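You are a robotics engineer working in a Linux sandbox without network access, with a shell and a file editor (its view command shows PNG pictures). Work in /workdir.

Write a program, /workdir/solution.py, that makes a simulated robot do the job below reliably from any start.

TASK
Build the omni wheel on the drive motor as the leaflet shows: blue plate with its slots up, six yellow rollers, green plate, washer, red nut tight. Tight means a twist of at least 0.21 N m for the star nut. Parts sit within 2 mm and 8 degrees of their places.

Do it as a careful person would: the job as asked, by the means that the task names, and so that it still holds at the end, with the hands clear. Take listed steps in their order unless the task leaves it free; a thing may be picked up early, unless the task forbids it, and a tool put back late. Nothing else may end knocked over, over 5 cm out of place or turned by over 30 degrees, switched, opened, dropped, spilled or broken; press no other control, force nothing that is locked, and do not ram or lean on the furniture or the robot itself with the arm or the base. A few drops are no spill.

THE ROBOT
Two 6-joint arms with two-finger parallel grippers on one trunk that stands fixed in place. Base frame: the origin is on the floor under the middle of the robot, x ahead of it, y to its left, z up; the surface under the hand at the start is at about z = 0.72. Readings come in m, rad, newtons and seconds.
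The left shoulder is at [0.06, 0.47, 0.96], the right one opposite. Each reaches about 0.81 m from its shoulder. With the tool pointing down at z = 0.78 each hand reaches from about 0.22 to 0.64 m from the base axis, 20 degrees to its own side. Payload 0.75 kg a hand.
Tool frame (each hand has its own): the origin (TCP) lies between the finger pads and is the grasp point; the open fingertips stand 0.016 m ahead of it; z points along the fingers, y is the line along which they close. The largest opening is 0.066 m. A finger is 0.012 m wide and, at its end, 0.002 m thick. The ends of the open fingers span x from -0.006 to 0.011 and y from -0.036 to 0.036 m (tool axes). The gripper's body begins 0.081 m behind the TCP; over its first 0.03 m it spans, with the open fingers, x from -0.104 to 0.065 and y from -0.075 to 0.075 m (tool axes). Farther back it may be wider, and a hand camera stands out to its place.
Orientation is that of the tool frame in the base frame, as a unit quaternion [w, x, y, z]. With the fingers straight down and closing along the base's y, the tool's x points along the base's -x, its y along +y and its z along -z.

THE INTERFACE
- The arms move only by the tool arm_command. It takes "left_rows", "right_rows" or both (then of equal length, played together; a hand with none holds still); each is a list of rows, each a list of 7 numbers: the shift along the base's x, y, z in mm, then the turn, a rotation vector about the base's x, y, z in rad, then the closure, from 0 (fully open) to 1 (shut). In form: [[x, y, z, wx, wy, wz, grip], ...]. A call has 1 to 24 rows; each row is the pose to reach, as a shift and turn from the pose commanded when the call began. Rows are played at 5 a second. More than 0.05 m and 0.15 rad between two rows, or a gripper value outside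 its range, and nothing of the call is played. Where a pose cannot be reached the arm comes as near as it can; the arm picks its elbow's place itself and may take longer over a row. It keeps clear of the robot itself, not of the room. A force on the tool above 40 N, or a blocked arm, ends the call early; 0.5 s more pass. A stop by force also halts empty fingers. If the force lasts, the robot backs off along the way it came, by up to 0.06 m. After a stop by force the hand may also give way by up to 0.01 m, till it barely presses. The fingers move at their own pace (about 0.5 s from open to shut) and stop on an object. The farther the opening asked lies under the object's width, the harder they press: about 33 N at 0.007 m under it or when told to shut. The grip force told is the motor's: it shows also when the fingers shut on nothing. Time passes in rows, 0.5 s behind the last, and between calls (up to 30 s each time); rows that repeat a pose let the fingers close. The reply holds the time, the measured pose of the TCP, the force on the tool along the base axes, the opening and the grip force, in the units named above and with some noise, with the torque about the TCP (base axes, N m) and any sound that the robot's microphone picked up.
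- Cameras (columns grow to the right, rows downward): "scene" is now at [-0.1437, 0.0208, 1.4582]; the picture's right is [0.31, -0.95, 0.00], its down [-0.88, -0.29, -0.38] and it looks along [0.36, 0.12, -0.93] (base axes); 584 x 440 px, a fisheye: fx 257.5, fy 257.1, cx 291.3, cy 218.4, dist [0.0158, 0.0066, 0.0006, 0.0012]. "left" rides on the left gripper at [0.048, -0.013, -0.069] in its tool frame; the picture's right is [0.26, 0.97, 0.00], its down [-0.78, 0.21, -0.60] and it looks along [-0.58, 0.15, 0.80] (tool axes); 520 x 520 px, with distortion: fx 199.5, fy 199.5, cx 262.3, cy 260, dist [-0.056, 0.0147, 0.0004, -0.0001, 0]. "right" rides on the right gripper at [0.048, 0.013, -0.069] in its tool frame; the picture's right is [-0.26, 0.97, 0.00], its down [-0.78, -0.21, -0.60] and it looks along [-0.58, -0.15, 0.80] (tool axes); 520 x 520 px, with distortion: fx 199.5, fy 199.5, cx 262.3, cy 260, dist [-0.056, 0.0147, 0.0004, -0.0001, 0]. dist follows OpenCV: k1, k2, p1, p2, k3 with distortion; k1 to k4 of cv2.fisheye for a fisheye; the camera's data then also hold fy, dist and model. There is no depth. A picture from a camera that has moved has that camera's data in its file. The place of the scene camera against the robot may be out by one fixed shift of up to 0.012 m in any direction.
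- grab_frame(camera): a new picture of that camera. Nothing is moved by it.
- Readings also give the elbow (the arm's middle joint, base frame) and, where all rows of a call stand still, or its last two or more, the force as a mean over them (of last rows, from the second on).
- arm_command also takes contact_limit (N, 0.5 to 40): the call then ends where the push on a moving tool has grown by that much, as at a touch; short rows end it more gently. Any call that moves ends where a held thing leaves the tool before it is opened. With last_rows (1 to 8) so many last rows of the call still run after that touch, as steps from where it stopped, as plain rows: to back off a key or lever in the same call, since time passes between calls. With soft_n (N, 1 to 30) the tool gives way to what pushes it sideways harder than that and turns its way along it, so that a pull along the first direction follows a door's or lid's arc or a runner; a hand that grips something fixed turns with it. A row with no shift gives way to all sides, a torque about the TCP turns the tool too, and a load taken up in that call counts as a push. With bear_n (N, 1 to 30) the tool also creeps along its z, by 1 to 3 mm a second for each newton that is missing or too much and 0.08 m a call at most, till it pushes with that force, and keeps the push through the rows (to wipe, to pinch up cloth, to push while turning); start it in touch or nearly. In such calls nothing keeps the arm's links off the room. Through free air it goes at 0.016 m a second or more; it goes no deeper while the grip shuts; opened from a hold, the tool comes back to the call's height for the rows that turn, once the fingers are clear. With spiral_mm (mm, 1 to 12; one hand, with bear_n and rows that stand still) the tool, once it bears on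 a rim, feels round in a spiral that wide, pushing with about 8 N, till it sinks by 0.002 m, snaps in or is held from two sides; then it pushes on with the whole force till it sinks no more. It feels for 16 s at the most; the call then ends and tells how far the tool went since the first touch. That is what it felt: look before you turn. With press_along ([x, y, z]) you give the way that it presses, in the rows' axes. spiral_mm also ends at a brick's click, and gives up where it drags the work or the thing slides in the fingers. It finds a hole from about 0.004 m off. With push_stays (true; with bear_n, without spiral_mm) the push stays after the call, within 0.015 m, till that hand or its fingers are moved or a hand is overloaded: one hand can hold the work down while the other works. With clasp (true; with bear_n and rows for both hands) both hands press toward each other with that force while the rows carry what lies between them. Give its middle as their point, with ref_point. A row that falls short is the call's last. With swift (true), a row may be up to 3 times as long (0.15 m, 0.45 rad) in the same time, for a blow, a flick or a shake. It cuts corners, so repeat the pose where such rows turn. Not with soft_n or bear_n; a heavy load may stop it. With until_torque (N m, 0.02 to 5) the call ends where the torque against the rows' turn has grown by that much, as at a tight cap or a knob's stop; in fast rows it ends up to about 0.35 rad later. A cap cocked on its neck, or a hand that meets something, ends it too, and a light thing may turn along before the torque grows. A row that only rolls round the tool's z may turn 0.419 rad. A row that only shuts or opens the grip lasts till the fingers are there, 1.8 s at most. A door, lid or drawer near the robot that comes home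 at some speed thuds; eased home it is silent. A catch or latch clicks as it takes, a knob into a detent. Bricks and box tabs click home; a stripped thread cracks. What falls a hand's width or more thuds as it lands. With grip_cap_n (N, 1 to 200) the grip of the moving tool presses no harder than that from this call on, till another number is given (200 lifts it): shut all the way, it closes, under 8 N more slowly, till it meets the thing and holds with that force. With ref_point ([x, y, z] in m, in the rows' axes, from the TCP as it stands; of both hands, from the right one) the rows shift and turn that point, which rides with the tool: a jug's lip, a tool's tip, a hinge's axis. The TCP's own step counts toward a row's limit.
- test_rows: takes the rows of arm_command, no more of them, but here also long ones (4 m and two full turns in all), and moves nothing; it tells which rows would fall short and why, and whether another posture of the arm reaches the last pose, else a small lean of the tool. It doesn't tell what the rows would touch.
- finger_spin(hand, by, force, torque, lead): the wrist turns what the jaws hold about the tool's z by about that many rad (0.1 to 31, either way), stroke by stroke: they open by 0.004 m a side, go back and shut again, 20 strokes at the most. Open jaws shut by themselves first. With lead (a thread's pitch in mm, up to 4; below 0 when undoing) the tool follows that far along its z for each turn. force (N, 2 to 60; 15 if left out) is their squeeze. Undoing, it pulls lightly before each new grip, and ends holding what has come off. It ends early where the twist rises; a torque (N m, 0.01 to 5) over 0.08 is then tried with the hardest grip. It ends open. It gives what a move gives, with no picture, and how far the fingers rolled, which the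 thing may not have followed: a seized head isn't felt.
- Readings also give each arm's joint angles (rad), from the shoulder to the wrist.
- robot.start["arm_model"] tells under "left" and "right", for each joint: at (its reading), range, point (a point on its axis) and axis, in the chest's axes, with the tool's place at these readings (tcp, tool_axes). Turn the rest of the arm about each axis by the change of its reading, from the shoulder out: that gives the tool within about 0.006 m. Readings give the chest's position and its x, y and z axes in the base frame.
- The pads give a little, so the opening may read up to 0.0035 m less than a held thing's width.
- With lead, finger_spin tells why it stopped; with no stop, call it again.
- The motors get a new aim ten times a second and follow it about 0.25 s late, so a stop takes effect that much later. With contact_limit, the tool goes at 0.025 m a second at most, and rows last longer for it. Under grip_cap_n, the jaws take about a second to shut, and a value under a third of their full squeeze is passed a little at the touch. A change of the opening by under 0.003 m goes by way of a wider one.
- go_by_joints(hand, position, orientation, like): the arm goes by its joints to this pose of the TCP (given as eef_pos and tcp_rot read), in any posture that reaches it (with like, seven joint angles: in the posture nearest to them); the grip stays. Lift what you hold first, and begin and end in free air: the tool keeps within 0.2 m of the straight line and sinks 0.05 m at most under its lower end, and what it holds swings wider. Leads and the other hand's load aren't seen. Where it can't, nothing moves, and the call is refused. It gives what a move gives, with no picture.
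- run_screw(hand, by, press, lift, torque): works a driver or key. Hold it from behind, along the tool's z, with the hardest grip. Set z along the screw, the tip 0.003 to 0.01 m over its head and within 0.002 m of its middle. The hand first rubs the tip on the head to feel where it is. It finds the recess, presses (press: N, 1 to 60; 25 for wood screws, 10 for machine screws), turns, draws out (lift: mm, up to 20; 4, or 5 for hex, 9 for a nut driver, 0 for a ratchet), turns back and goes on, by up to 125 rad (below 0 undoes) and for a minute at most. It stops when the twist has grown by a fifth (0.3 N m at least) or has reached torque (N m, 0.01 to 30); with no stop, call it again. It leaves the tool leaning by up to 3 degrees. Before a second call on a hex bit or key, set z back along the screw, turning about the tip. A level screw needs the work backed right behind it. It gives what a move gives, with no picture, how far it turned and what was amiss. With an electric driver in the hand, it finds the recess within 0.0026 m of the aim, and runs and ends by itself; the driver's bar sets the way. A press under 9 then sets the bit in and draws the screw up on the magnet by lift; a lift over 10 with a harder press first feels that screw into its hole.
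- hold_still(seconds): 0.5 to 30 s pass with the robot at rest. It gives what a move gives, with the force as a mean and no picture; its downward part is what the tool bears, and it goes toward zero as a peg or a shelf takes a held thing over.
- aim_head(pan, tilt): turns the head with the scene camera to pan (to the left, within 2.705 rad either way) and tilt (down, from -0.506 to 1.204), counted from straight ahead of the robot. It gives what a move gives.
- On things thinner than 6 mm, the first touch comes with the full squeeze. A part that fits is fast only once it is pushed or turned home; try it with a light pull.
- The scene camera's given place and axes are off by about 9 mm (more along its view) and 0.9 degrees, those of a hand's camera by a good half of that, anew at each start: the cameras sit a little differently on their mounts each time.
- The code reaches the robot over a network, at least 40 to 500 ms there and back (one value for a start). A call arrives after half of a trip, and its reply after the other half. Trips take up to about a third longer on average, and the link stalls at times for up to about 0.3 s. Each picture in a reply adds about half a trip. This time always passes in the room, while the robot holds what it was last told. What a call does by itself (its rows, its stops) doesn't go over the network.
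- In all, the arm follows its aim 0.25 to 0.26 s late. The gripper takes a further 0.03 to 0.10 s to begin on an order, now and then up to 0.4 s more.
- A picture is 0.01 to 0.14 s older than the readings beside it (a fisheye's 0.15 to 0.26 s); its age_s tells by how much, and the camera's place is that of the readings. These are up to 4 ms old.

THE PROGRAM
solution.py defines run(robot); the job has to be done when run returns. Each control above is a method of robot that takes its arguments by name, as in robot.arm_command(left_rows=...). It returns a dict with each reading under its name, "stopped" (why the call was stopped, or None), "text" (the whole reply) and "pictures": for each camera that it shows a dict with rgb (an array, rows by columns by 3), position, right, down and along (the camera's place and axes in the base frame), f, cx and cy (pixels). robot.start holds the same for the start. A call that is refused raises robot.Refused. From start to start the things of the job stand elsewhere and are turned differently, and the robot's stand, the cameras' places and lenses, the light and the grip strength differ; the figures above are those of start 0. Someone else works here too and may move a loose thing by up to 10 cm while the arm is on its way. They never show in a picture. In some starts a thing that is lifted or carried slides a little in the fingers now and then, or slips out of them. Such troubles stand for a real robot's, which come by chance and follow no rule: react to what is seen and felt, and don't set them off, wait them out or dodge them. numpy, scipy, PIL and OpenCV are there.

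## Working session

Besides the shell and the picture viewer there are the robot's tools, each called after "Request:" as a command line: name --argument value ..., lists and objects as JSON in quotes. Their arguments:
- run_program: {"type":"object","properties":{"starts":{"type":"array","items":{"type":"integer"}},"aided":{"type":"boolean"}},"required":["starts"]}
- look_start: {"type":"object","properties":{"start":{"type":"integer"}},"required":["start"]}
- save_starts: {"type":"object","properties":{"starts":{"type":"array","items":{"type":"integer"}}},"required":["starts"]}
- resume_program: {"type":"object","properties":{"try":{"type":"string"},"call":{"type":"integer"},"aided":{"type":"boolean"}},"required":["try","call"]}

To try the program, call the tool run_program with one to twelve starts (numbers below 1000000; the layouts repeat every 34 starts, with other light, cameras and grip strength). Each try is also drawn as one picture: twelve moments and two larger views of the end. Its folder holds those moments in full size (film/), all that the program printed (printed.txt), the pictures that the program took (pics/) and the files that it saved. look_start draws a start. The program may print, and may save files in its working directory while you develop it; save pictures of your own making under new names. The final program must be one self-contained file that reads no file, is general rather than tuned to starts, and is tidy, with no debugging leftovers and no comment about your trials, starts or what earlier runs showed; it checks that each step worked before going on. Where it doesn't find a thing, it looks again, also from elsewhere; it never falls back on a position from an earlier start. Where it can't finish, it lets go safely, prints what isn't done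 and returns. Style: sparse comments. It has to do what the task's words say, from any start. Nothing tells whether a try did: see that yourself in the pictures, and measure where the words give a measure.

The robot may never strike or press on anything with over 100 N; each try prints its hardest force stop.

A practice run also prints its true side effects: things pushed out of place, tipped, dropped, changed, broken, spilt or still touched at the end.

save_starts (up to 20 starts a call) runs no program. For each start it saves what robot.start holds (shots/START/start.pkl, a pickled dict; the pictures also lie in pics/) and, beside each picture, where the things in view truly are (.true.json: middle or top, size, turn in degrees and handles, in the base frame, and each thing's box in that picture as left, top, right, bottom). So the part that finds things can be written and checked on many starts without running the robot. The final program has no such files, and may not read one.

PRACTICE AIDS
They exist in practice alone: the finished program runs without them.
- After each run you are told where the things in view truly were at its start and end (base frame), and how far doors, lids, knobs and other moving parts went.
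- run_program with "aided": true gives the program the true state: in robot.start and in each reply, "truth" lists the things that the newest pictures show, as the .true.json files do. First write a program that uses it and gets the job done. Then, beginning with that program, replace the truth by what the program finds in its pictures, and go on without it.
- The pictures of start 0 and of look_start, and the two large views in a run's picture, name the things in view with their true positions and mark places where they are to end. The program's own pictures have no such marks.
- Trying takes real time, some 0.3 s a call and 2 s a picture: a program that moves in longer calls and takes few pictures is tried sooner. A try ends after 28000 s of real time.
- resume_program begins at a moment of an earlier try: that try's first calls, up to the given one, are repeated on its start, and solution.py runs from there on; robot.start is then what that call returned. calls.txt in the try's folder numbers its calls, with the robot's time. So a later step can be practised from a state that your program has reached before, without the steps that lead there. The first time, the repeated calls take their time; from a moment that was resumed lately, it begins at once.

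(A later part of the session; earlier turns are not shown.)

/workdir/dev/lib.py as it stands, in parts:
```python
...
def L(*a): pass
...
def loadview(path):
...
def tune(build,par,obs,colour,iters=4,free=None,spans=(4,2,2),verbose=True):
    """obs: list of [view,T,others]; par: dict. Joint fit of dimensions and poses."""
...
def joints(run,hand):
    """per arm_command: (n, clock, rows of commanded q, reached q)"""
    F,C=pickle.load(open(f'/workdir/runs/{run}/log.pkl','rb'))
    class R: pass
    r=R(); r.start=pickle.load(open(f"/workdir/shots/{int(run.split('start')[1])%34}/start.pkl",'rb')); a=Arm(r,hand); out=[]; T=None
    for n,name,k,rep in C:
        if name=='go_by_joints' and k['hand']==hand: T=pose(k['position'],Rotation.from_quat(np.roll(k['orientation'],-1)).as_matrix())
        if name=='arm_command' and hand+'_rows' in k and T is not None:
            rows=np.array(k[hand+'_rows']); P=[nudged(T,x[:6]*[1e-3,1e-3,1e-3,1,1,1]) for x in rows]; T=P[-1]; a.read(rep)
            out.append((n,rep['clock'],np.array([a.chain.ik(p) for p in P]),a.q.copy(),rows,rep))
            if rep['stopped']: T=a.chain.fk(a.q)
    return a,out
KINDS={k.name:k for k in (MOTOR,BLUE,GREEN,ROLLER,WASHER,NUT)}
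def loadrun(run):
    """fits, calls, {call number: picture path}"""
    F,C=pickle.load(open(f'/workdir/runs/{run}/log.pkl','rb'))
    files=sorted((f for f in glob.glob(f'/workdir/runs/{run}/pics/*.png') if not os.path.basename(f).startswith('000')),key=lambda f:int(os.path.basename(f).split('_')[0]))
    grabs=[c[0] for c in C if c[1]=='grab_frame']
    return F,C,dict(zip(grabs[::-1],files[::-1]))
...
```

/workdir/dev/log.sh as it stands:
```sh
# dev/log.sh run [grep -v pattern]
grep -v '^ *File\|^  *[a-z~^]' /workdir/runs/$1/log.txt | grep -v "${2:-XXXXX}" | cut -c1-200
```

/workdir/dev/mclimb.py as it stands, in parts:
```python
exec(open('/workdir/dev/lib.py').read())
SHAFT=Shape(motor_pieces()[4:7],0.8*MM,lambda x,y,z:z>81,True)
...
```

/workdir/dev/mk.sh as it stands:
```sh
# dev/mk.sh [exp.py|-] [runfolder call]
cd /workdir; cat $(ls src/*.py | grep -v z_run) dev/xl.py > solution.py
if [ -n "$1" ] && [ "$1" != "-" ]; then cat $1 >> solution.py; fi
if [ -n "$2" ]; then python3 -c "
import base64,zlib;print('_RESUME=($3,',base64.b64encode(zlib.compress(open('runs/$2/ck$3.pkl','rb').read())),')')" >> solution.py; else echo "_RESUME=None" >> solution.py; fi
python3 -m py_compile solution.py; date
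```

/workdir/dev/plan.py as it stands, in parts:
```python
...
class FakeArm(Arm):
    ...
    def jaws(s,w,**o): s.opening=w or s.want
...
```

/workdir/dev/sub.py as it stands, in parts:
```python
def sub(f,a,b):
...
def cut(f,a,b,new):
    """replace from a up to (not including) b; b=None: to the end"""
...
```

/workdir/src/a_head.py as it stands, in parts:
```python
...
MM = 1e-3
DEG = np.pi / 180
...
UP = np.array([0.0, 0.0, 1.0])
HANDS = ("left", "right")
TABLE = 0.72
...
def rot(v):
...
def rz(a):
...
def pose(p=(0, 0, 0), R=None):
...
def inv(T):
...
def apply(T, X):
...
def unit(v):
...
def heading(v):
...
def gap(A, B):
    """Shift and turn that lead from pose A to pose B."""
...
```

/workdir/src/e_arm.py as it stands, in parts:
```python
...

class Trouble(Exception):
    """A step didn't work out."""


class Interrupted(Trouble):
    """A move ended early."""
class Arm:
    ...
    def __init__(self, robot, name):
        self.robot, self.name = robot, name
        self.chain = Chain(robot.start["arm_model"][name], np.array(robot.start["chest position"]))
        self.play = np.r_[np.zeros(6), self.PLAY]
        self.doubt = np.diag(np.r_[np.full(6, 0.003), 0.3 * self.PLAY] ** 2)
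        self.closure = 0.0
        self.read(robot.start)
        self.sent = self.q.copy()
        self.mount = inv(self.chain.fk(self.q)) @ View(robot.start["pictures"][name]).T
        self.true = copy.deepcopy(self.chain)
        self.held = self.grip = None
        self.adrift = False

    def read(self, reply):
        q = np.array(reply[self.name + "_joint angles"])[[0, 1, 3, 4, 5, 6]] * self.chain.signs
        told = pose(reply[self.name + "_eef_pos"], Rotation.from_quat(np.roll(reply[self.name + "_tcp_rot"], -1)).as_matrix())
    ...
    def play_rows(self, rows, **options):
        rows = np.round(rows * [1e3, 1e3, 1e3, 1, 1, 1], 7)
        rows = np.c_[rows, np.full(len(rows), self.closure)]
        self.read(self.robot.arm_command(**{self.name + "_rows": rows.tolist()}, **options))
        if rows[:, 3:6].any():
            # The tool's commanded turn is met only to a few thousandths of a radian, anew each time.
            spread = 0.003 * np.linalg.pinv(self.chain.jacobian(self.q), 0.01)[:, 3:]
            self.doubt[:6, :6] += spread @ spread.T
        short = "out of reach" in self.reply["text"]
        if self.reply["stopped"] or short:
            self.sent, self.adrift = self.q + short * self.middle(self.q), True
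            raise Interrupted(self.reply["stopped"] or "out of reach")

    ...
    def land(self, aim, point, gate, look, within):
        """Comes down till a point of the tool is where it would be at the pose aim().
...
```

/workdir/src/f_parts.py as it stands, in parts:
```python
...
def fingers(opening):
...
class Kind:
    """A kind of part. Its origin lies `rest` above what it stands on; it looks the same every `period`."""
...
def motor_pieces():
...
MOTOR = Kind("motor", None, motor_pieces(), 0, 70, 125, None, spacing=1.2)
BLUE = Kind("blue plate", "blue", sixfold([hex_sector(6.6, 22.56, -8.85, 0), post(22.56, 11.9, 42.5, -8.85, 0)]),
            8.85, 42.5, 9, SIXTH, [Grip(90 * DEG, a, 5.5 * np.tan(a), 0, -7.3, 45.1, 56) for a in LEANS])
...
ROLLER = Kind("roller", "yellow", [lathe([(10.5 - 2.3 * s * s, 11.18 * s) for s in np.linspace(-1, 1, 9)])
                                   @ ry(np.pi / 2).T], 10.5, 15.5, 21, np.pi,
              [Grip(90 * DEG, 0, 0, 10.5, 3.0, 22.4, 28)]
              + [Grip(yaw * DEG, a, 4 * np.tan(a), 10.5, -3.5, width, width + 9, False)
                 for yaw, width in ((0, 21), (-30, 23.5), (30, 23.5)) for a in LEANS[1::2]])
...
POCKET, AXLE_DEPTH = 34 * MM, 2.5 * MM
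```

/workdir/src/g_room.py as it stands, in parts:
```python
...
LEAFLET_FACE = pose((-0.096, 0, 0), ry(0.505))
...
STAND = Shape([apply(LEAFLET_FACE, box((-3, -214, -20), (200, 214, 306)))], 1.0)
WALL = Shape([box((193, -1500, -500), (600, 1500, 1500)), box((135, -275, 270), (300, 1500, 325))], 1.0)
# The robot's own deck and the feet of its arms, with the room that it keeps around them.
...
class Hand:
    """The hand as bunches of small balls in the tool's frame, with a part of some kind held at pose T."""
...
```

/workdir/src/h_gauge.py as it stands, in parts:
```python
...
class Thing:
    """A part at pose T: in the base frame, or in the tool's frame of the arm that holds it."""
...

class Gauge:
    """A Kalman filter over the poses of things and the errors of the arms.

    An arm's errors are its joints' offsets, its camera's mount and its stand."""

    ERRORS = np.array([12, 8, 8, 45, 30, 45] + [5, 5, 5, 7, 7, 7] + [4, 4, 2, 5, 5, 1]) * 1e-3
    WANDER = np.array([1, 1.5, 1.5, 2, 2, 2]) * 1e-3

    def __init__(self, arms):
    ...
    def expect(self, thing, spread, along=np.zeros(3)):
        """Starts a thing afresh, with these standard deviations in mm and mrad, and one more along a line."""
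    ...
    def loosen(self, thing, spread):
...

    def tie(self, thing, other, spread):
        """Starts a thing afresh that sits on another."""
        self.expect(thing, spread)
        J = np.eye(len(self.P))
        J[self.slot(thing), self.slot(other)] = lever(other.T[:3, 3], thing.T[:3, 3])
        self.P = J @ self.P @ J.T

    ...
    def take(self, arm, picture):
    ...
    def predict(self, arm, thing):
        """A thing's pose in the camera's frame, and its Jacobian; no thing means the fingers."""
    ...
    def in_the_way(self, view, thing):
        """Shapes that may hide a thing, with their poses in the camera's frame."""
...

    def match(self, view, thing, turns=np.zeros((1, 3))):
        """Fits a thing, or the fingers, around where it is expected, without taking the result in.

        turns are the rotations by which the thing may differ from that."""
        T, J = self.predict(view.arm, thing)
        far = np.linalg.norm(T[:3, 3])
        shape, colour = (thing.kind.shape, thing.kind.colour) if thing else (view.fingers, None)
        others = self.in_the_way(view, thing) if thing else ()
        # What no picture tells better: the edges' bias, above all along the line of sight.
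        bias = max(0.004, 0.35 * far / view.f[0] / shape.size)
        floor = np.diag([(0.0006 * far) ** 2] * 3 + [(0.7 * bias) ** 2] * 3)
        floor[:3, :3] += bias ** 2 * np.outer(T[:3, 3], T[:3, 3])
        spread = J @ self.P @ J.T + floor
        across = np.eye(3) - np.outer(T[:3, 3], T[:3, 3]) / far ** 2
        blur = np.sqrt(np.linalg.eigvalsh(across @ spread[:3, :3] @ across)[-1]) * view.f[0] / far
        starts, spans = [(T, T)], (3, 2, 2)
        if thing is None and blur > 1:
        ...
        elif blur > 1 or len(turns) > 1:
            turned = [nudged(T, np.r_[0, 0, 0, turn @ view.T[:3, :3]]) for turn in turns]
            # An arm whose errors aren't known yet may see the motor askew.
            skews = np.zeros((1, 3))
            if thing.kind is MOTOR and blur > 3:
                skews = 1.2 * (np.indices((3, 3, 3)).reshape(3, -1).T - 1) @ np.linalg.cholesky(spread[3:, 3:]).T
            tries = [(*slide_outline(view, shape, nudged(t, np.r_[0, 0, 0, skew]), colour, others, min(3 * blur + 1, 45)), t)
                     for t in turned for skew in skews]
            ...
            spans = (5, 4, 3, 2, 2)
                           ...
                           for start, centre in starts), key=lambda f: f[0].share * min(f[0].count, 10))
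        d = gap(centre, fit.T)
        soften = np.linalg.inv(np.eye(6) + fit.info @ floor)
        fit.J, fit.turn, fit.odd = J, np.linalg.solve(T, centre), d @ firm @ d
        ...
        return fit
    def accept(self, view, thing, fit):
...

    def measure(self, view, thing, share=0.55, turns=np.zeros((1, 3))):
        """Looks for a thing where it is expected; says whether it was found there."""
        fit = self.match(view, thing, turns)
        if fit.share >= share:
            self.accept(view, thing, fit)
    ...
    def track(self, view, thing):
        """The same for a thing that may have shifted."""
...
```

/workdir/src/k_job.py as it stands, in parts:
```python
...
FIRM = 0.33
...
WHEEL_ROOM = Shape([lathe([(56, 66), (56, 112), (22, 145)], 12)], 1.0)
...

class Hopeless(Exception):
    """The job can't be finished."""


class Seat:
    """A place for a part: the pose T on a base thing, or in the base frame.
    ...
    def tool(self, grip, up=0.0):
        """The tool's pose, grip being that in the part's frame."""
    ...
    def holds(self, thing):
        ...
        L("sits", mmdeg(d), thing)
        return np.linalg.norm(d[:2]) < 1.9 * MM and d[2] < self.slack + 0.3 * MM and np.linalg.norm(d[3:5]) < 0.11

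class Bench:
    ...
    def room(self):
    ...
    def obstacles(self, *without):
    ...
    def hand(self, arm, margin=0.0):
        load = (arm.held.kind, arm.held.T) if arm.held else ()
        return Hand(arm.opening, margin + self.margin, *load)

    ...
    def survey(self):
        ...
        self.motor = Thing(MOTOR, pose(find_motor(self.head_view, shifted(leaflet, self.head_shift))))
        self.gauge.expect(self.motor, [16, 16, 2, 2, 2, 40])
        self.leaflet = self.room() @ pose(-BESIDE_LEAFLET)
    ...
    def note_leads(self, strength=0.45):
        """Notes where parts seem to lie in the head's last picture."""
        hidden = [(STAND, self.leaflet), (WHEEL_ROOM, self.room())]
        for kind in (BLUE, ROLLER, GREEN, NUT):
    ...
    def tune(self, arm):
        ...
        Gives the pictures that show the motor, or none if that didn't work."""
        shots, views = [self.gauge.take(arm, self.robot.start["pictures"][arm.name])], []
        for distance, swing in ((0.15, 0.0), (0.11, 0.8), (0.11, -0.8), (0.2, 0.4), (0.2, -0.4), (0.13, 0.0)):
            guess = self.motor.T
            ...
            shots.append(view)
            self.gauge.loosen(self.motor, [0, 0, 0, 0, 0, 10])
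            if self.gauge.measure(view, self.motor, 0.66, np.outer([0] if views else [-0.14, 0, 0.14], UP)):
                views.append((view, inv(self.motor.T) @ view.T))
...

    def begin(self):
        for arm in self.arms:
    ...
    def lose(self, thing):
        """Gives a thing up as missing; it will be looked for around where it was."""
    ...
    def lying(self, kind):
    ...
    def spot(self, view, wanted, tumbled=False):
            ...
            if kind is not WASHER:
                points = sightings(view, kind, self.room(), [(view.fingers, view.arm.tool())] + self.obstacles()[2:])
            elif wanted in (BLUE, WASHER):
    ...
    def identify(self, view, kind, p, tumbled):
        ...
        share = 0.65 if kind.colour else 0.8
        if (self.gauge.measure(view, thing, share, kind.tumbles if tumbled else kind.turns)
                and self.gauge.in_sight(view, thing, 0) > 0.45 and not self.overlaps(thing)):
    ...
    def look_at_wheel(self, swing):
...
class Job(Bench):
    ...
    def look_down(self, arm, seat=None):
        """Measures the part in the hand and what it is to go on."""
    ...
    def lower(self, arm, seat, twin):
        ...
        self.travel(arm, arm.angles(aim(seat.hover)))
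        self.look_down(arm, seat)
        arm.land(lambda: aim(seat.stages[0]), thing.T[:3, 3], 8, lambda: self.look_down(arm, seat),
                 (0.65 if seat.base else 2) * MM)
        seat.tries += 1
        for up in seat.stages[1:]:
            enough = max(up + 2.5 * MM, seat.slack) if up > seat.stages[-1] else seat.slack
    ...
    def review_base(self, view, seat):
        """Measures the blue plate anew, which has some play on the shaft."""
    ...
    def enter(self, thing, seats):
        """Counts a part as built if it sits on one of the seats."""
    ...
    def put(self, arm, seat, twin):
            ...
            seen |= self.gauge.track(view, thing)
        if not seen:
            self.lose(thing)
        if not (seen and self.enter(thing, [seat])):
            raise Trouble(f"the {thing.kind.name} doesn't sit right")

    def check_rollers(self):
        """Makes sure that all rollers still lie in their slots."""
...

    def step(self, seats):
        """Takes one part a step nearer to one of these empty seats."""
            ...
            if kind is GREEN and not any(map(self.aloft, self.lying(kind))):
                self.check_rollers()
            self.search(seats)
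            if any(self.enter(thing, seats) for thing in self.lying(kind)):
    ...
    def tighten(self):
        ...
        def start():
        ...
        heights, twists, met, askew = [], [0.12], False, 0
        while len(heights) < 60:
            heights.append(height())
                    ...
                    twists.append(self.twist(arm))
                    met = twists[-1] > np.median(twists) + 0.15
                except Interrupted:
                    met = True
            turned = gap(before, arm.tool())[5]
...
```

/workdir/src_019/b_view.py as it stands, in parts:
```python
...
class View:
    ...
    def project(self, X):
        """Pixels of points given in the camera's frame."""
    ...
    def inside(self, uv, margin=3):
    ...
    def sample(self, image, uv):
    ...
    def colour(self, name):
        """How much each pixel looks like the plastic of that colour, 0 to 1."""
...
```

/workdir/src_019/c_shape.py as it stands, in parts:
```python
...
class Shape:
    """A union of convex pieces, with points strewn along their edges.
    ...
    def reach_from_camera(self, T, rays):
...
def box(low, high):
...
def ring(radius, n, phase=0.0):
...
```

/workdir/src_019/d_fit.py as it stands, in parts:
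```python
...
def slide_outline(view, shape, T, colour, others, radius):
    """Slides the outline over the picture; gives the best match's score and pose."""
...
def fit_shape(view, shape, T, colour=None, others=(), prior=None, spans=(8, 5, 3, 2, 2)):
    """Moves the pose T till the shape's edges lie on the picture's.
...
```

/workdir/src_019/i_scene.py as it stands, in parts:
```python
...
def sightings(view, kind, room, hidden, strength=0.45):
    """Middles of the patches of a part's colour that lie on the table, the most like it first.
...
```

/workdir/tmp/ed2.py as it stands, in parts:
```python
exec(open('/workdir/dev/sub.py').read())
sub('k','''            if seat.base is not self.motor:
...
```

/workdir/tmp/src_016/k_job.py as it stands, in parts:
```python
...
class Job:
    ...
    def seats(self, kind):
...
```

View /workdir/tmp/a.png

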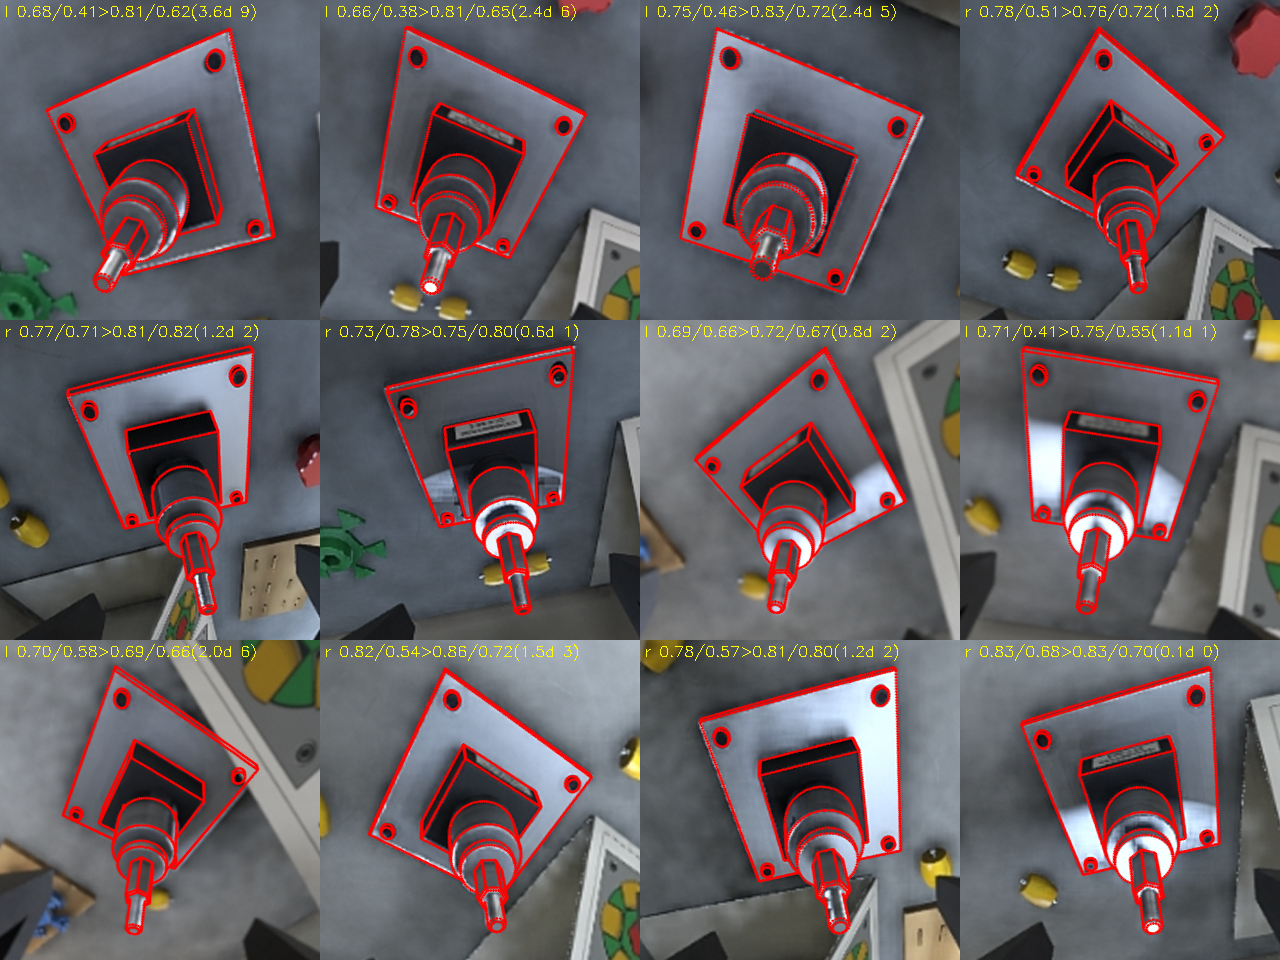

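```bash
cd /workdir && for s in 5 7 10 3 22 29 25; do echo == $s; grep -E " firm |stroke " runs/020_start$s/log.txt | tail -9 | cut -c1-150 | sed 's/\[[^]]*\]$//' ; done | cut -c1-140; grep -h STOPPED runs/020_start*/log.txt | cut -c12-110 | sed 's/[0-9.]\+/N/g' | sort | uniq -c
```

```text
== 5
 976  1644 firm -35.8 0.15 0.0272 
 977  1646 firm -38.9 0.23 0.0272 
 977  1646 stroke 50 42 -38.9 height 0.13 0.0272 [-0.21, -0.26, 0.23] [-5.6, 4.5, -4.0] False False
 984  1656 stroke 51 63 -9.2 height 0.03 0.0272 [-0.23, 0.02, -0.27] [-3.6, 4.2, -3.0] True False
 993  1667 firm -5.3 0.24 0.027 
 994  1668 firm -8.7 0.18 0.027 
 995  1670 firm -11.7 0.37 0.027 
 996  1671 firm -14.4 0.48 0.027 
 996  1671 stroke 52 54 -14.4 height 0.02 0.027 [0.17, -0.02, 0.48] [4.1, -3.8, 0.1] False True
== 7
 660  1178 stroke 24 98 -38.7 height 1.62 0.027 [0.06, -0.12, 0.08] [2.6, 1.0, -5.3] False False
 666  1194 stroke 25 119 -118.4 height 1.48 0.0272 [-0.21, 0.27, 0.07] [1.3, 1.9, 1.8] False False
 672  1208 stroke 26 120 -119.3 height 1.06 0.027 [-0.19, 0.0, 0.09] [-3.9, -5.6, 0.0] False False
 678  1224 stroke 27 121 -120.5 height 0.66 0.0274 [0.34, -0.17, 0.12] [-4.3, -7.9, -0.1] False False
 684  1237 stroke 28 120 -37.7 height 0.28 0.0268 [0.14, -0.25, -0.33] [-2.3, -3.2, -3.7] True False
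 692  1246 firm -5.4 0.31 0.0273 
 693  1248 firm -8.4 0.36 0.0273 
 694  1250 firm -11.3 0.44 0.0273 
 694  1250 stroke 29 83 -11.3 height 0.21 0.0273 [0.01, -0.17, 0.44] [3.5, 3.0, -3.0] False True
== 10
 642  1038 firm -39.0 0.06 0.0271 
 642  1038 stroke 25 92 -39.0 height 1.09 0.0271 [-0.07, 0.01, 0.06] [2.9, 1.2, -6.9] False False
 647  1049 stroke 26 113 -112.9 height 0.86 0.027 [0.32, 0.01, 0.09] [-5.8, -7.8, 0.4] False False
 652  1061 stroke 27 120 -119.9 height 0.42 0.0272 [0.37, -0.13, 0.11] [-6.2, -9.4, 0.7] False False
 657  1073 stroke 28 120 -118.7 height 0.14 0.0272 [0.3, -0.08, 0.52] [-5.9, -8.9, 0.3] True False
 664  1084 firm -5.2 0.39 0.0271 
 665  1085 firm -8.2 0.41 0.0271 
 666  1086 firm -11.0 0.57 0.0271 
 666  1086 stroke 29 121 -11.0 height -0.3 0.0271 [-0.05, 0.27, 0.57] [7.7, 5.1, -0.7] False True
== 3
 683  1357 firm -38.9 0.09 0.0272 
 683  1357 stroke 27 102 -38.9 height 1.09 0.0272 [-0.16, -0.15, 0.09] [2.1, -0.3, -2.6] False False
 688  1371 stroke 28 123 -122.7 height 0.9 0.027 [-0.21, 0.1, 0.12] [5.0, -2.1, 0.1] False False
 695  1388 stroke 29 120 -67.4 height 0.56 0.0271 [-0.13, 0.21, -0.23] [-0.6, -0.4, 0.7] True False
 703  1400 firm -5.7 0.24 0.0268 
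 704  1402 firm -8.3 0.38 0.0268 
 705  1403 firm -11.5 0.3 0.0268 
 706  1405 firm -14.2 0.47 0.0268 
 706  1405 stroke 30 113 -14.2 height 0.34 0.0268 [-0.23, 0.01, 0.47] [-1.4, -0.2, -4.3] False True
== 22
 655  1133 firm -36.1 0.09 0.027 
 656  1134 firm -38.6 0.11 0.027 
 656  1134 stroke 23 98 -38.6 height 0.8 0.027 [0.14, 0.18, 0.11] [2.6, -4.5, -3.8] False False
 663  1147 stroke 24 118 -118.3 height 0.7 0.027 [-0.05, -0.19, 0.1] [-8.5, 8.2, 0.6] False False
 670  1162 stroke 25 120 -118.4 height 0.42 0.0304 [-0.09, -0.15, 0.76] [-9.8, 9.2, 0.9] True False
 687  1194 stroke 1 84 -83.0 height 0.17 0.0309 [-0.08, -0.18, 0.8] [-7.2, 3.3, -1.6] True False
 704  1225 stroke 1 119 -2.4 height -0.38 0.0275 [-0.01, -0.18, -0.2] [-5.6, 4.7, -3.6] True False
 713  1235 firm -4.4 0.97 0.0285 
 713  1235 stroke 2 119 -4.4 height 0.03 0.0285 [0.01, -0.25, 0.97] [-9.2, 8.0, -0.2] False True
== 29
 819  1334 firm -26.4 0.21 0.0271 
 820  1336 firm -29.3 0.27 0.0271 
 821  1337 firm -32.6 0.31 0.0271 
 822  1338 firm -35.3 0.33 0.0271 
 823  1340 firm -38.0 0.41 0.0271 
 823  1340 stroke 39 116 -38.0 height -0.03 0.0271 [-0.13, -0.07, 0.41] [6.2, 4.1, -0.5] False False
 830  1348 stroke 40 78 -2.7 height -0.03 0.0271 [-0.09, 0.22, -0.5] [1.6, 4.2, 1.3] True False
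 839  1358 firm -5.2 0.46 0.0272 
 839  1358 stroke 41 76 -5.2 height 0.02 0.0272 [-0.18, 0.0, 0.46] [4.5, 4.1, -0.3] False True
== 25
 833  1588 firm -29.8 0.07 0.027 
 834  1590 firm -32.8 0.1 0.027 
 835  1592 firm -35.5 0.08 0.027 
 836  1594 firm -38.5 0.04 0.027 
 836  1594 stroke 38 119 -38.5 height 0.64 0.027 [0.11, -0.12, 0.04] [6.3, 6.4, -4.3] False False
 842  1605 stroke 39 81 -80.5 height 0.57 0.0272 [0.17, -0.12, 0.08] [-7.3, -9.7, -0.3] False False
 848  1622 stroke 40 120 -118.0 height 0.29 0.0279 [0.1, -0.09, 0.91] [-5.0, -10.2, 0.2] True False
 856  1637 firm -4.3 0.7 0.0275 
 856  1637 stroke 41 128 -4.3 height -0.06 0.0275 [-0.03, -0.15, 0.7] [10.7, 7.5, -2.8] False True
      8 STOPPED stopped in row N (left hand): the force on the tool passed its limit at N N (the readings 
      1 STOPPED stopped in row N (left hand): the held thing left the tool; the commanded pose is now the m
      6 STOPPED stopped in row N (left hand): the torque grew by the amount asked; the commanded pose is n
     22 STOPPED stopped in row N (left hand): the torque grew by the amount asked; the commanded pose is no
      1 STOPPED stopped in row N (right hand): the held thing left the tool; the commanded pose is now the
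      1 STOPPED stopped in row N (right hand): the held thing left the tool; the commanded pose is now the 
     18 STOPPED stopped in row N (right hand): the torque grew by the amount asked; the commanded pose is 
     26 STOPPED stopped in row N (right hand): the torque grew by the amount asked; the commanded pose is n
```

```bash
cd /workdir && for s in 5 7 10 3 22 29 25 30 12; do echo == $s; grep -E "trouble|wiggle" runs/020_start$s/log.txt | cut -c1-90 | sed 's/\([0-9]\.[0-9]\)[0-9]*/\1/' | awk '{$2=""; printf "%s; ", $0}'; echo; done
```

```text
== 5
81  wiggle 22.8; 82  wiggled 12.4; 246  trouble the arm is held up; 401  wiggle 16.7; 402  wiggled 13.2; 403  wiggle 11.2; 404  wiggled 6.3; 436  wiggle 7.4; 437  wiggled 5.9; 438  wiggle 6.0; 439  wiggled 5.0; 440  trouble the nut doesn't go down; 451  wiggle 5.7; 452  wiggled 5.1; 453  wiggle 4.5; 454  wiggled -0.2; 
== 7
342  wiggle 12.9; 343  wiggled 7.1; 
== 10
187  trouble the grip on the roller failed; 
== 3
398  wiggle 3.3; 399  wiggled -1.8; 
== 22
256  trouble the arm is held up; 261  trouble the roller is no longer where it was; 338  wiggle 13.2; 339  wiggled 8.3; 673  trouble the nut can't be made out; 690  trouble the nut can't be made out; 
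== 29
39  trouble stopped in row 12 (right hand): the held thing left the tool; the comma; 
== 25
45  trouble the arm is held up; 112  wiggle 22.0; 113  wiggled 13.6; 270  trouble the grip on the roller failed; 379  wiggle 16.9; 380  wiggled 10.2; 
== 30
89  trouble the roller is no longer where it was; 293  trouble a roller has left its slots; 
== 12
55  wiggle 23.4; 56  wiggled 16.7; 92  trouble the arm doesn't come to its aim; 117  trouble the arm is held up; 247  wiggle 4.8; 248  wiggled 0.5; 276  trouble the arm doesn't come to its aim; 280  trouble the roller is no longer where it was; 351  trouble a roller has left its slots; 360  trouble the roller is no longer where it was; 
```

```bash
cd /workdir && cat dev/sub.py; grep -h STOPPED runs/020_start21/log.txt | head -3 | cut -c1-400; grep -h "left the tool" runs/020_start*/log.txt | cut -c1-300; for p in "5 243 247" "22 252 262" "25 42 46" "12 113 118"; do set -- $p; echo == $1; sh dev/log.sh 020_start$1 "checkpoint\|fit#" | awk -v a=$2 -v b=$3 '$1>=a && $1<=b' | cut -c1-190; done
```

```text
def sub(f,a,b):
    f=f if '/' in f else __import__('glob').glob(f'/workdir/src/{f}_*.py')[0]
    s=open(f).read(); assert s.count(a)==1,(f,s.count(a),a); open(f,'w').write(s.replace(a,b))
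def cut(f,a,b,new):
    """replace from a up to (not including) b; b=None: to the end"""
    f=f if '/' in f else __import__('glob').glob(f'/workdir/src/{f}_*.py')[0]
    s=open(f).read(); i=s.index(a); j=s.index(b,i) if b else len(s); open(f,'w').write(s[:i]+new+s[j:])
 133   272 STOPPED stopped in row 9 (left hand): the force on the tool passed its limit at 44 N (the readings are from after the stop); the commanded pose is now the measured one
 135   274 STOPPED stopped in row 5 (left hand): the force on the tool passed its limit at 45 N (the readings are from after the stop); the commanded pose is now the measured one
 138   282 STOPPED stopped in row 7 (left hand): the force on the tool passed its limit at 40 N (the readings are from after the stop); the commanded pose is now the measured one
 169   303 STOPPED stopped in row 2 (right hand): the held thing left the tool; the commanded pose is now the measured one
 169   303 trouble stopped in row 2 (right hand): the held thing left the tool; the commanded pose is now the measured one
 231   409 STOPPED stopped in row 6 (left hand): the held thing left the tool; the commanded pose is now the measured one
 231   409 trouble stopped in row 6 (left hand): the held thing left the tool; the commanded pose is now the measured one
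  39   101 STOPPED stopped in row 12 (right hand): the held thing left the tool; the commanded pose is now the measured one
  39   101 trouble stopped in row 12 (right hand): the held thing left the tool; the commanded pose is now the measured one
== 5
 243   467   follow r err [0.7, -3.5, -2.1, -0.4, -0.1, -0.3] half [4.4, 12.9, 8.8, 3.6, 1.6, 4.4] bend 0.62
 244   467 held [0.1, -0.2, -0.1, -0.1, -0.5, 0.3] roller@[522.4, 34.1, 846.9] yaw 119.9 tilt 0.1 | err [-7.6, 6.1, -1.1] yaw -0.1 tilt 58
 245   470   follow r err [0.1, -0.3, -1.1, -0.5, -0.4, 0.3] half [4.0, 12.8, 7.8, 3.6, 1.8, 4.3] bend 0.60
 246   471   slide [-0.3, 0.3, -5.0] extra [0.4, 0.5, 0.5] err [-1.5, -2.5, -5.8] | q-pred [0.2, 7.6, -1.5, -0.7, 12.1, -0.4] pred [0, 8, 0, 0, -6, 3]
 246   471 trouble the arm is held up
== 22
 252   455   slide [0.3, -1.2, -4.6] extra [-0.2, 1.3, -1.1] err [-0.9, 2.6, -2.1] | q-pred [0.3, 4.3, 1.1, 0.3, 3.3, -0.6] pred [0, 10, 0, 3, -12, -4]
 253   455 seen roller@[339.5, 102.6, 727.5] yaw -66.7 tilt 0.1 | err [-2.5, 3.6, -2.5] yaw -0.7 tilt 11
 253   455 gate [0.7, -2.7, 2.2, -0.3, -1.5, -0.5]
 254   457   slide [1.1, -3.3, -3.5] extra [2.6, -2.0, 1.7] err [0.6, 0.8, 0.4] | q-pred [-0.1, -2.4, 1.4, -0.4, -1.8, -0.8] pred [0, 18, -19, 0, 7, 0]
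 255   458   slide [-0.4, -1.2, -4.2] extra [-4.3, -4.0, 0.0] err [1.5, -3.1, 2.5] | q-pred [-1.3, -1.9, -6.8, 1.1, -0.4, -0.4] pred [-2, 13, -9, 0, 0, -10]
 256   460   slide [-1.5, 3.1, -2.5] extra [4.1, 3.7, 4.1] err [1.7, -3.8, 1.6] | q-pred [-1.7, -0.6, -5.9, 2.8, -6.7, 0.3] pred [1, 0, 11, 0, -6, 0]
 256   460 trouble the arm is held up
 259   464   follow l err [-1.0, 0.6, -5.1, 0.2, 0.0, -0.2] half [6.0, 8.3, 7.5, 2.3, 2.1, 5.5] bend 1.39
 259   464 choose [[7.2]]
 259   464 plan left roller@[339.5, 102.6, 727.5] yaw -66.7 tilt 0.1 | err [-2.5, 3.6, -2.5] yaw -0.7 tilt 11 0 0
 260   466   follow l err [-0.6, 1.0, -5.2, 0.3, 0.2, -0.1] half [6.0, 8.3, 7.5, 2.3, 2.1, 5.5] bend 1.41
 261   466 trouble the roller is no longer where it was
== 25
  42   121   slide [1.0, 0.6, -5.6] extra [-0.0, 0.2, 0.0] err [-0.4, -0.1, -1.3] | q-pred [-0.0, 2.8, -0.9, 0.3, 0.5, 0.2] pred [0, 15, -10, 3, -3, -5]
  43   121 seen roller@[488.2, -60.6, 739.8] yaw 55.5 tilt 0.2 | err [-0.8, 0.4, 1.8] yaw 3.5 tilt 0
  43   121 gate [-0.1, 0.3, 1.6, 0.2, -0.3, -0.4]
  44   123   slide [0.2, 0.5, -8.0] extra [-0.7, 0.5, -0.9] err [0.6, 0.6, -0.1] | q-pred [0.5, 1.3, -1.8, 1.2, -2.6, 0.1] pred [1, 18, -5, 10, -10, -13]
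  45   125   slide [-0.1, -0.3, -6.3] extra [1.6, -1.1, -0.3] err [0.5, 0.8, 4.9] | q-pred [0.0, -9.4, 2.6, 1.0, 2.2, 1.4] pred [-1, 15, -7, 5, -2, -11]
  45   125 trouble the arm is held up
== 12
 114   228   follow l err [-2.1, -0.2, -1.2, -0.3, 0.0, 0.0] half [6.3, 8.4, 7.9, 2.5, 2.8, 4.1] bend 0.77
 115   228 held [0.6, 0.3, 1.3, 1.2, -0.3, 0.1] roller@[472.4, -51.1, 847.0] yaw -118.8 tilt 0.3 | err [-3.6, -1.1, -2.0] yaw 0.2 tilt 3
 116   231   follow l err [0.3, 2.9, -2.3, 0.5, 0.2, -0.1] half [6.0, 8.3, 7.8, 2.6, 2.7, 4.0] bend 0.75
 117   232   slide [-0.4, -2.8, -3.6] extra [-4.5, -4.6, 2.1] err [0.4, 3.3, -3.8] | q-pred [2.8, 2.1, 4.8, -0.4, 3.8, 1.8] pred [-4, 18, -24, 4, 11, -12]
 117   232 trouble the arm is held up
```

```bash
cd /workdir && rm -rf src_020 && cp -r src src_020 && cat > tmp/ed.py <<'E'
exec(open('/workdir/dev/sub.py').read())
# --- motor fit
sub('f','''BLUE = Kind("blue plate"''','''SHAFT = Shape(motor_pieces()[4:7], keep=lambda x, y, z: z > 81, creases=True)
BLUE = Kind("blue plate"''')
sub('h','''class Gauge:''','''def tilt_motor(view, fit, others, prior):
    """Tries a fit of the motor at other tilts, for its base may match while its shaft doesn't."""
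    def worth(fit):
        d = gap(prior[0], fit.T)
        shaft = fit_shape(view, SHAFT, fit.T, None, others, (fit.T, 1e14 * np.eye(6)), (2,))
        return fit.share + 0.25 * shaft.share - 0.003 * d @ prior[1] @ d

    tilts = np.vstack([ring(tilt * DEG, n) for tilt, n in ((1.3, 6), (2.6, 10), (4, 12), (5.5, 14))])
    for _ in range(3):
        starts = [slide_outline(view, MOTOR.shape, fit.T @ pose(R=rot([*tilt, 0])), None, others, 4) for tilt in tilts]
        starts = sorted(starts, key=lambda start: -start[0])[:8]
        best = max((fit_shape(view, MOTOR.shape, T, None, others, prior, (4, 3, 2, 2)) for _, T in starts), key=worth)
        if worth(best) < worth(fit) + 0.01:
            break
        fit = best
    return fit


class Gauge:''')
sub('h','''    def match(self, view, thing, turns=np.zeros((1, 3))):
        """Fits a thing, or the fingers, around where it is expected, without taking the result in.

        turns are the rotations by which the thing may differ from that."""''','''    def match(self, view, thing, turns=np.zeros((1, 3)), askew=False):
        """Fits a thing, or the fingers, around where it is expected, without taking the result in.

        turns are the rotations by which the thing may differ from that; askew is for the motor as seen
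        by an arm whose errors aren't known yet."""''')
cut('h','''            # An arm whose errors''','''            tries = ''','''            skews = np.zeros((1, 3))
            if askew and blur > 3:
                skews = 1.2 * (np.indices((4, 4, 4)).reshape(3, -1).T - 1.5) @ np.linalg.cholesky(spread[3:, 3:]).T
''')
sub('h','''        d = gap(centre, fit.T)
        soften''','''        if askew:
            fit = tilt_motor(view, fit, others, (centre, firm))
        if shape is MOTOR.shape:
            # Its long edges shine, so that each is off as a whole.
            fit.info = fit.info / 4
        d = gap(centre, fit.T)
        soften''')
sub('h','''    def measure(self, view, thing, share=0.55, turns=np.zeros((1, 3))):''','''    def measure(self, view, thing, share=0.55, **options):''')
sub('h','''        fit = self.match(view, thing, turns)
        if fit.share >= share:''','''        fit = self.match(view, thing, **options)
        if fit.share >= share:''')
sub('k','''share, kind.tumbles if tumbled else kind.turns)''','''share, turns=kind.tumbles if tumbled else kind.turns)''')
sub('k','''            self.gauge.loosen(self.motor, [0, 0, 0, 0, 0, 10])
            if self.gauge.measure(view, self.motor, 0.66, np.outer([0] if views else [-0.14, 0, 0.14], UP)):''','''            if self.gauge.measure(view, self.motor, 0.66, askew=True):''')
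sub('k','[16, 16, 2, 2, 2, 40]','[16, 16, 2, 2, 2, 15]')
E
python3 tmp/ed.py; cat > dev/tunetest.py <<'E'
exec(open('/workdir/dev/lib.py').read())
def pic(path):
    d=json.load(open(path[:-4]+'.json')); d['rgb']=cv2.imread(path)[:,:,::-1].copy(); return d
for run in sys.argv[1:]:
    F,C,P=loadrun(run); s=int(run.split('start')[1])
    class R: start=pickle.load(open(f'/workdir/shots/{s%34}/start.pkl','rb'))
    job=Job(R); g=job.gauge; f0=[f for f in F if f['name']=='motor'][0]
    M=(f0['camera']@f0['T'])[:3,3]; job.motor=Thing(MOTOR,pose([M[0]+0.008,M[1]-0.008,TABLE])); g.expect(job.motor,[16,16,2,2,2,15])
    first=min([f['n'] for f in F if f['name'] not in('motor','fingers')]+[999]); V={a:[] for a in job.arms}; out={a:[] for a in job.arms}; t0=time.time()
    for n,name,k,r in C:
        if n>=first: break
        if name=='arm_command':
            for a in job.arms: a.read(r)
        if name=='grab_frame' and k['camera']!='scene':
            a=job.arms[HANDS.index(k['camera'])]; v=g.take(a,pic(P[n]))
            fit=g.match(v,job.motor,askew=True); out[a].append(f'{fit.share:.2f}/{fit.odd:.0f}')
            if fit.share>0.66: g.accept(v,job.motor,fit)
            V[a].append(v)
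            if len(V[a])==3:
                fit,v=max(((g.match(v,None),v) for v in V[a]),key=lambda f:f[0].share); out[a].append(f'fingers {fit.share:.2f}/{fit.odd:.0f}')
                if fit.share>0.93: g.accept(v,None,fit)
    print(run[2:].replace('start',''),*[a.name[0]+' '+' '.join(out[a]) for a in job.arms],'motor',(job.motor.T[:2,3]*1e3).round(1),round(heading(job.motor.T[:3,0])/DEG,1),round(time.time()-t0),flush=True)
E
(python3 dev/tunetest.py 020_start{23,21,25,1,10,12} 019_start{0,18} > tmp/o1 2>&1 & python3 dev/tunetest.py 020_start{22,29,3,30,5,7} 019_start{31,4,6} > tmp/o2 2>&1; wait; cat tmp/o1 tmp/o2)
```

```text
0_23 l 0.81/18 0.82/4 0.84/13 fingers 0.99/8 r 0.78/7 0.81/13 0.82/7 fingers 1.00/1 motor [447.6  60.4] -0.3 48
0_21 l 0.86/3 0.78/1 0.81/2 fingers 1.00/3 r 0.91/2 0.86/0 0.80/2 fingers 0.99/2 motor [450.2 -32.6] 0.4 49
0_25 l 0.83/1 0.74/3 0.76/1 fingers 1.00/3 r 0.87/1 0.83/2 0.84/0 fingers 1.00/2 motor [450.9 -34.8] 0.2 41
0_1 l 0.87/2 0.80/3 0.75/3 fingers 1.00/3 0.79/0 r 0.88/4 0.77/6 0.78/0 fingers 0.99/4 motor [500.5  16.8] 0.9 45
0_10 l 0.87/1 0.75/4 0.82/1 fingers 0.97/6 r 0.89/11 0.79/4 0.83/1 fingers 0.96/9 motor [449.5 -34. ] 0.1 37
0_12 l 0.72/6 0.74/4 0.69/8 fingers 0.99/10 r 0.86/6 0.80/3 0.83/5 fingers 1.00/5 motor [447.1 -37. ] 0.4 32
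9_0 l 0.83/6 0.85/5 0.81/2 fingers 1.00/6 r 0.84/3 0.79/2 0.80/5 fingers 1.00/3 motor [444.5  11.5] -0.2 33
9_18 l 0.85/1 0.84/5 0.82/2 fingers 1.00/1 r 0.82/3 0.80/3 0.83/2 fingers 1.00/3 motor [455.7  18.2] -0.1 43
0_22 l 0.85/2 0.81/2 0.87/1 fingers 1.00/2 r 0.85/5 0.69/9 0.75/1 fingers 1.00/3 0.79/4 motor [452.8  65. ] 0.1 58
0_29 l 0.71/1 0.75/4 0.80/2 fingers 1.00/12 r 0.86/2 0.85/5 0.83/3 fingers 1.00/2 motor [451.6 -88.6] 0.1 51
0_3 l 0.84/1 0.84/5 0.84/3 fingers 1.00/6 r 0.81/4 0.79/1 0.79/1 fingers 0.98/2 motor [452.2 265.4] 0.6 47
0_30 l 0.82/1 0.83/6 0.85/1 fingers 1.00/4 r 0.86/4 0.78/4 0.81/3 fingers 1.00/2 motor [451.2 163.5] 0.3 43
0_5 l 0.89/7 0.80/3 0.85/2 fingers 0.99/3 r 0.84/4 0.87/2 0.77/1 fingers 1.00/1 motor [495.6  16.3] 0.1 32
0_7 l 0.85/3 0.80/1 0.87/1 fingers 1.00/4 r 0.90/3 0.85/1 0.87/0 fingers 1.00/2 motor [448.8 -37. ] -0.1 32
9_31 l 0.84/1 0.78/2 0.89/1 fingers 1.00/5 r 0.90/1 0.84/2 0.88/3 fingers 1.00/3 motor [451.8 -37.2] 0.4 43
9_4 l 0.77/2 0.80/8 0.79/2 fingers 1.00/5 0.87/2 0.84/1 0.79/2 r 0.83/3 0.86/4 0.76/1 fingers 1.00/2 motor [ 400.7 -132. ] 0.4 53
9_6 l 0.90/5 0.80/5 0.90/1 fingers 1.00/6 r 0.82/2 0.76/3 0.84/4 fingers 1.00/2 motor [451.8  65.6] 0.5 36
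```

```bash
cd /workdir && cat > tmp/ed.py <<'E'
exec(open('/workdir/dev/sub.py').read())
# knocks
sub('k','''class Hopeless(Exception):
    """The job can't be finished."""


''','')
sub('e','''class Trouble(Exception):''','''class Hopeless(Exception):
    """The job can't be finished."""


class Trouble(Exception):''')
sub('e','''        self.adrift = False

    def read(''','''        self.adrift = False
        self.knocks = 0

    def read(''')
sub('e','''            raise Interrupted(self.reply["stopped"] or "out of reach")''','''            if "force" in (self.reply["stopped"] or ""):
                self.knocks += 1
                if self.knocks % 3 == 0:
                    raise Hopeless("a hand keeps running into something")
            raise Interrupted(self.reply["stopped"] or "out of reach")''')
sub('k','''        return Hand(arm.opening, margin + self.margin, *load)''','''        return Hand(arm.opening, margin + self.margin + 6 * MM * min(arm.knocks, 2), *load)''')
# leaflet margin
sub('g','''WALL = Shape(''','''STAND_ROOM = Shape([apply(LEAFLET_FACE, box((-3, -230, -20), (200, 230, 320)))], 1.0)
WALL = Shape(''')
sub('k','hidden = [(STAND, self.leaflet), (WHEEL_ROOM, self.room())]','hidden = [(STAND_ROOM, self.leaflet), (WHEEL_ROOM, self.room())]')
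sub('k','''                points = sightings(view, kind, self.room(), [(view.fingers, view.arm.tool())] + self.obstacles()[2:])''','''                hidden = [(view.fingers, view.arm.tool()), (STAND_ROOM, self.leaflet)] + self.obstacles()[3:]
                points = sightings(view, kind, self.room(), hidden)''')
# colour presence
sub('h','''    def match(self, view''','''    def shows(self, view, thing):
        """Whether the picture has a thing's colour where it should be; None if that place is hidden."""
        X = apply(self.predict(view.arm, thing)[0], 0.6 * thing.kind.shape.points[::5])
        uv, far = view.project(X), np.linalg.norm(X, axis=1)
        seen = view.inside(uv) & (X[:, 2] > 0.02)
        for shape, T in self.in_the_way(view, thing):
            seen &= shape.reach_from_camera(T, unit(X)) > far - 0.4 * thing.kind.radius
        if seen.mean() < 0.3:
            return None
        return bool((view.sample(view.colour(thing.kind.colour), uv[seen]) > 0.3).mean() > 0.6)

    def match(self, view''')
cut('k','''    def check_rollers(self):''','''    def step(self''','''    def check_rollers(self, closely):
        """Makes sure that all rollers still lie in their slots, or that each lies right."""
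        doubts = {seat: 0 for seat in self.seats if seat.kind is ROLLER}
        for swing in (0.7, -0.7, 0):
            if doubts:
                view = self.look_at_wheel(swing)
                self.review_base(view, next(iter(doubts)))
            for seat in list(doubts):
                right = self.gauge.shows(view, seat.part)
                if right and closely:
                    right = seat.holds(seat.part) if self.gauge.track(view, seat.part) else None
                L("roller", self.seats.index(seat), right)
                if right:
                    del doubts[seat]
                elif right is not None:
                    doubts[seat] += 1
        amiss = [seat for seat, count in doubts.items() if count > 1]
        for seat in amiss:
            self.lose(seat.part)
        if amiss:
            raise Trouble("a roller has left its slots")

''')
sub('k','''                self.check_rollers()
''','''                self.check_rollers(seats[0].tries > 2)
            if kind is BLUE and seats[0].tries > 2 and not any(map(self.aloft, self.lying(kind))):
                self.retune()
''')
sub('k','''    def begin(self):''','''    def retune(self):
        for arm in sorted(self.arms, key=lambda arm: arm is not self.active):
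            self.gauge.distrust(arm)
            arm.jaws(arm.WIDE)
            self.tune(arm)

    def begin(self):''')
sub('k','''        shots, views = [self.gauge.take(arm, self.robot.start["pictures"][arm.name])], []
''','''        shots, views = [self.gauge.take(arm, self.robot.start["pictures"][arm.name])] if self.margin else [], []
''')
sub('h','''    def tie(self''','''    def distrust(self, arm):
        first = 18 * self.arms.index(arm)
        self.P[first:first + 18, first:first + 18] += np.diag((0.4 * self.ERRORS) ** 2)

    def tie(self''')
sub('k','''        self.look_down(arm, seat)
        arm.land(''','''        self.look_down(arm, seat)
        seat.tries += 1
        arm.land(''')
sub('k','''                 (0.65 if seat.base else 2) * MM)
        seat.tries += 1
''','''                 (0.65 if seat.base else 2) * MM)
''')
sub('k','''        return np.linalg.norm(d[:2]) < 1.9 * MM and d[2] < self.slack + 0.3 * MM and np.linalg.norm(d[3:5]) < 0.11''','''        wide, tilt = (3 * MM, 0.15) if self.kind is ROLLER else (2.2 * MM, 0.11)
        return (np.linalg.norm(d[:2]) < wide and d[2] < self.slack + 0.5 * MM
                and np.linalg.norm(d[3:5]) < tilt and abs(d[5]) < 0.3)''')
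sub('k','''        if not seen:
            self.lose(thing)
        if not (seen and self.enter(thing, [seat])):''','''            # A roller among others may show too little of its outline, but it was felt to go in.
            seen |= thing.kind is ROLLER and swing < 0 and bool(self.gauge.shows(view, thing))
        if not seen:
            self.lose(thing)
        if not (seen and self.enter(thing, [seat])):''')
sub('k','''                    met = twists[-1] > np.median(twists) + 0.15
''','''                    met = twists[-1] > np.median(twists) + 0.15
                    firm = twists[-1] > np.median(twists) + 1.7 * FIRM
''')
sub('k','while len(heights) < 60:','while len(heights) < 90:')
E
python3 tmp/ed.py; cat > tmp/s.py <<'E'
exec(open('/workdir/dev/lib.py').read())
# colour test on all logged roller fits near the wheel
for run in sys.argv[1:]:
    F,C,P=loadrun(run); out=[]
    for f in F:
        if f['name']=='blue plate' and sum(n=='roller' and T[2,3]>0.8 for n,T in f['others'])>=4 and not any(n=='green plate' and T[2,3]>0.77 for n,T in f['others']) and f['opening']>0.06 and (not out or out[-1][0]!=f['n']):
            v=loadview(P[f['n']]); cam=f['camera']; B=cam@f['T']
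            R=[T for n,T in f['others'] if n=='roller' and T[2,3]>0.8]
            res=''
            for tw in BLUE.twins:
                S=B@tw@pose((POCKET,0,-AXLE_DEPTH),rz(np.pi/2)); there=any(np.linalg.norm((T-S)[:3,3])<0.008 for T in R)
                oth=[(fingers(f['opening']),inv(f['lens'])),(BLUE.shape,f['T'])]+[(KINDS[n].shape,inv(cam)@T) for n,T in f['others'] if np.linalg.norm((T-S)[:3,3])>0.008]
                X=apply(inv(cam)@S,0.6*ROLLER.shape.points[::5]); uv,far=v.project(X),np.linalg.norm(X,axis=1); seen=v.inside(uv)
                for sh,T in oth: seen&=sh.reach_from_camera(T,unit(X))>far-0.4*ROLLER.radius
                res+=f" {'R' if there else '-'}{seen.mean()*10:.0f}/{(v.sample(v.colour('yellow'),uv[seen])>0.3).mean()*100 if seen.any() else -1:.0f}"
            out.append((f['n'],res))
    print(run); [print('  ',*o) for o in out]
E
python3 tmp/s.py 020_start{12,30,5,22,25}
```

```text
020_start12
   252  R10/100 R9/93 R10/69 -10/0 -10/0 R10/77
   312  R10/92 R10/100 R10/81 -10/0 R10/100 R10/81
   345  R4/88 R10/92 R10/86 R10/100 R10/93 R10/99
   347  R10/100 R7/96 R10/61 R10/99 R10/100 R10/71
   349  R10/95 R10/96 R10/92 R10/95 R10/97 R10/96
   351  R9/100 R10/96 R10/74 R10/100 R10/99 R10/83
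020_start30
   225  R10/87 R10/100 -10/0 R10/69 R9/100 -10/0
   251  R10/100 R10/99 R10/99 R10/79 R10/99 -6/0
   283  R10/99 R10/100 R1/0 R8/81 R10/100 R10/100
   285  R10/99 R10/100 R10/84 R10/91 R10/100 R10/100
   287  R10/85 R10/100 R10/95 R10/75 R10/100 R10/100
   289  R10/98 R10/100 R10/86 R10/88 R10/100 R10/100
   291  R10/87 R10/100 R10/96 R10/76 R10/100 R10/100
   293  R10/99 R10/100 R10/89 R10/81 R10/100 R10/100
020_start5
   226  R4/89 -10/0 R10/99 R10/100 -10/0 R10/97
   270  R10/100 R6/80 R10/100 R9/100 -4/0 R10/100
   303  R10/100 R10/100 R10/100 R10/100 R10/100 R10/100
   307  R10/100 R10/96 R10/99 R10/100 R10/100 R10/99
020_start22
   208  R10/100 R10/100 R10/100 -10/0 -10/0 R10/100
   237  R10/100 R10/100 R10/100 R10/100 -10/0 R10/100
   307  R10/97 R5/83 R10/97 R10/99 R10/100 R10/100
   309  R10/100 R10/100 R10/100 R10/100 R10/100 R10/100
020_start25
   257  R10/100 -10/0 -8/0 R10/100 R10/100 R5/96
   299  R10/100 R10/100 -10/0 R10/100 R10/100 R10/100
   325  R10/100 R10/100 R10/100 R10/100 R10/100 R10/100
   329  R10/98 R8/100 R10/100 R10/100 R10/100 R10/95
```

```bash
cd /workdir && python3 - <<'E'
exec(open('/workdir/dev/sub.py').read())
sub('k','''["pictures"][arm.name])] if self.margin else [], []''','''["pictures"][arm.name])], []''')
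sub('h','uv[seen]) > 0.3).mean() > 0.6)','uv[seen]) > 0.3).mean() > 0.45)')
E
sh dev/mk.sh -; python3 -m pyflakes solution.py 2>&1 | head
```

```text
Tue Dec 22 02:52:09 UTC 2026
python3.13: No module named pyflakes
```

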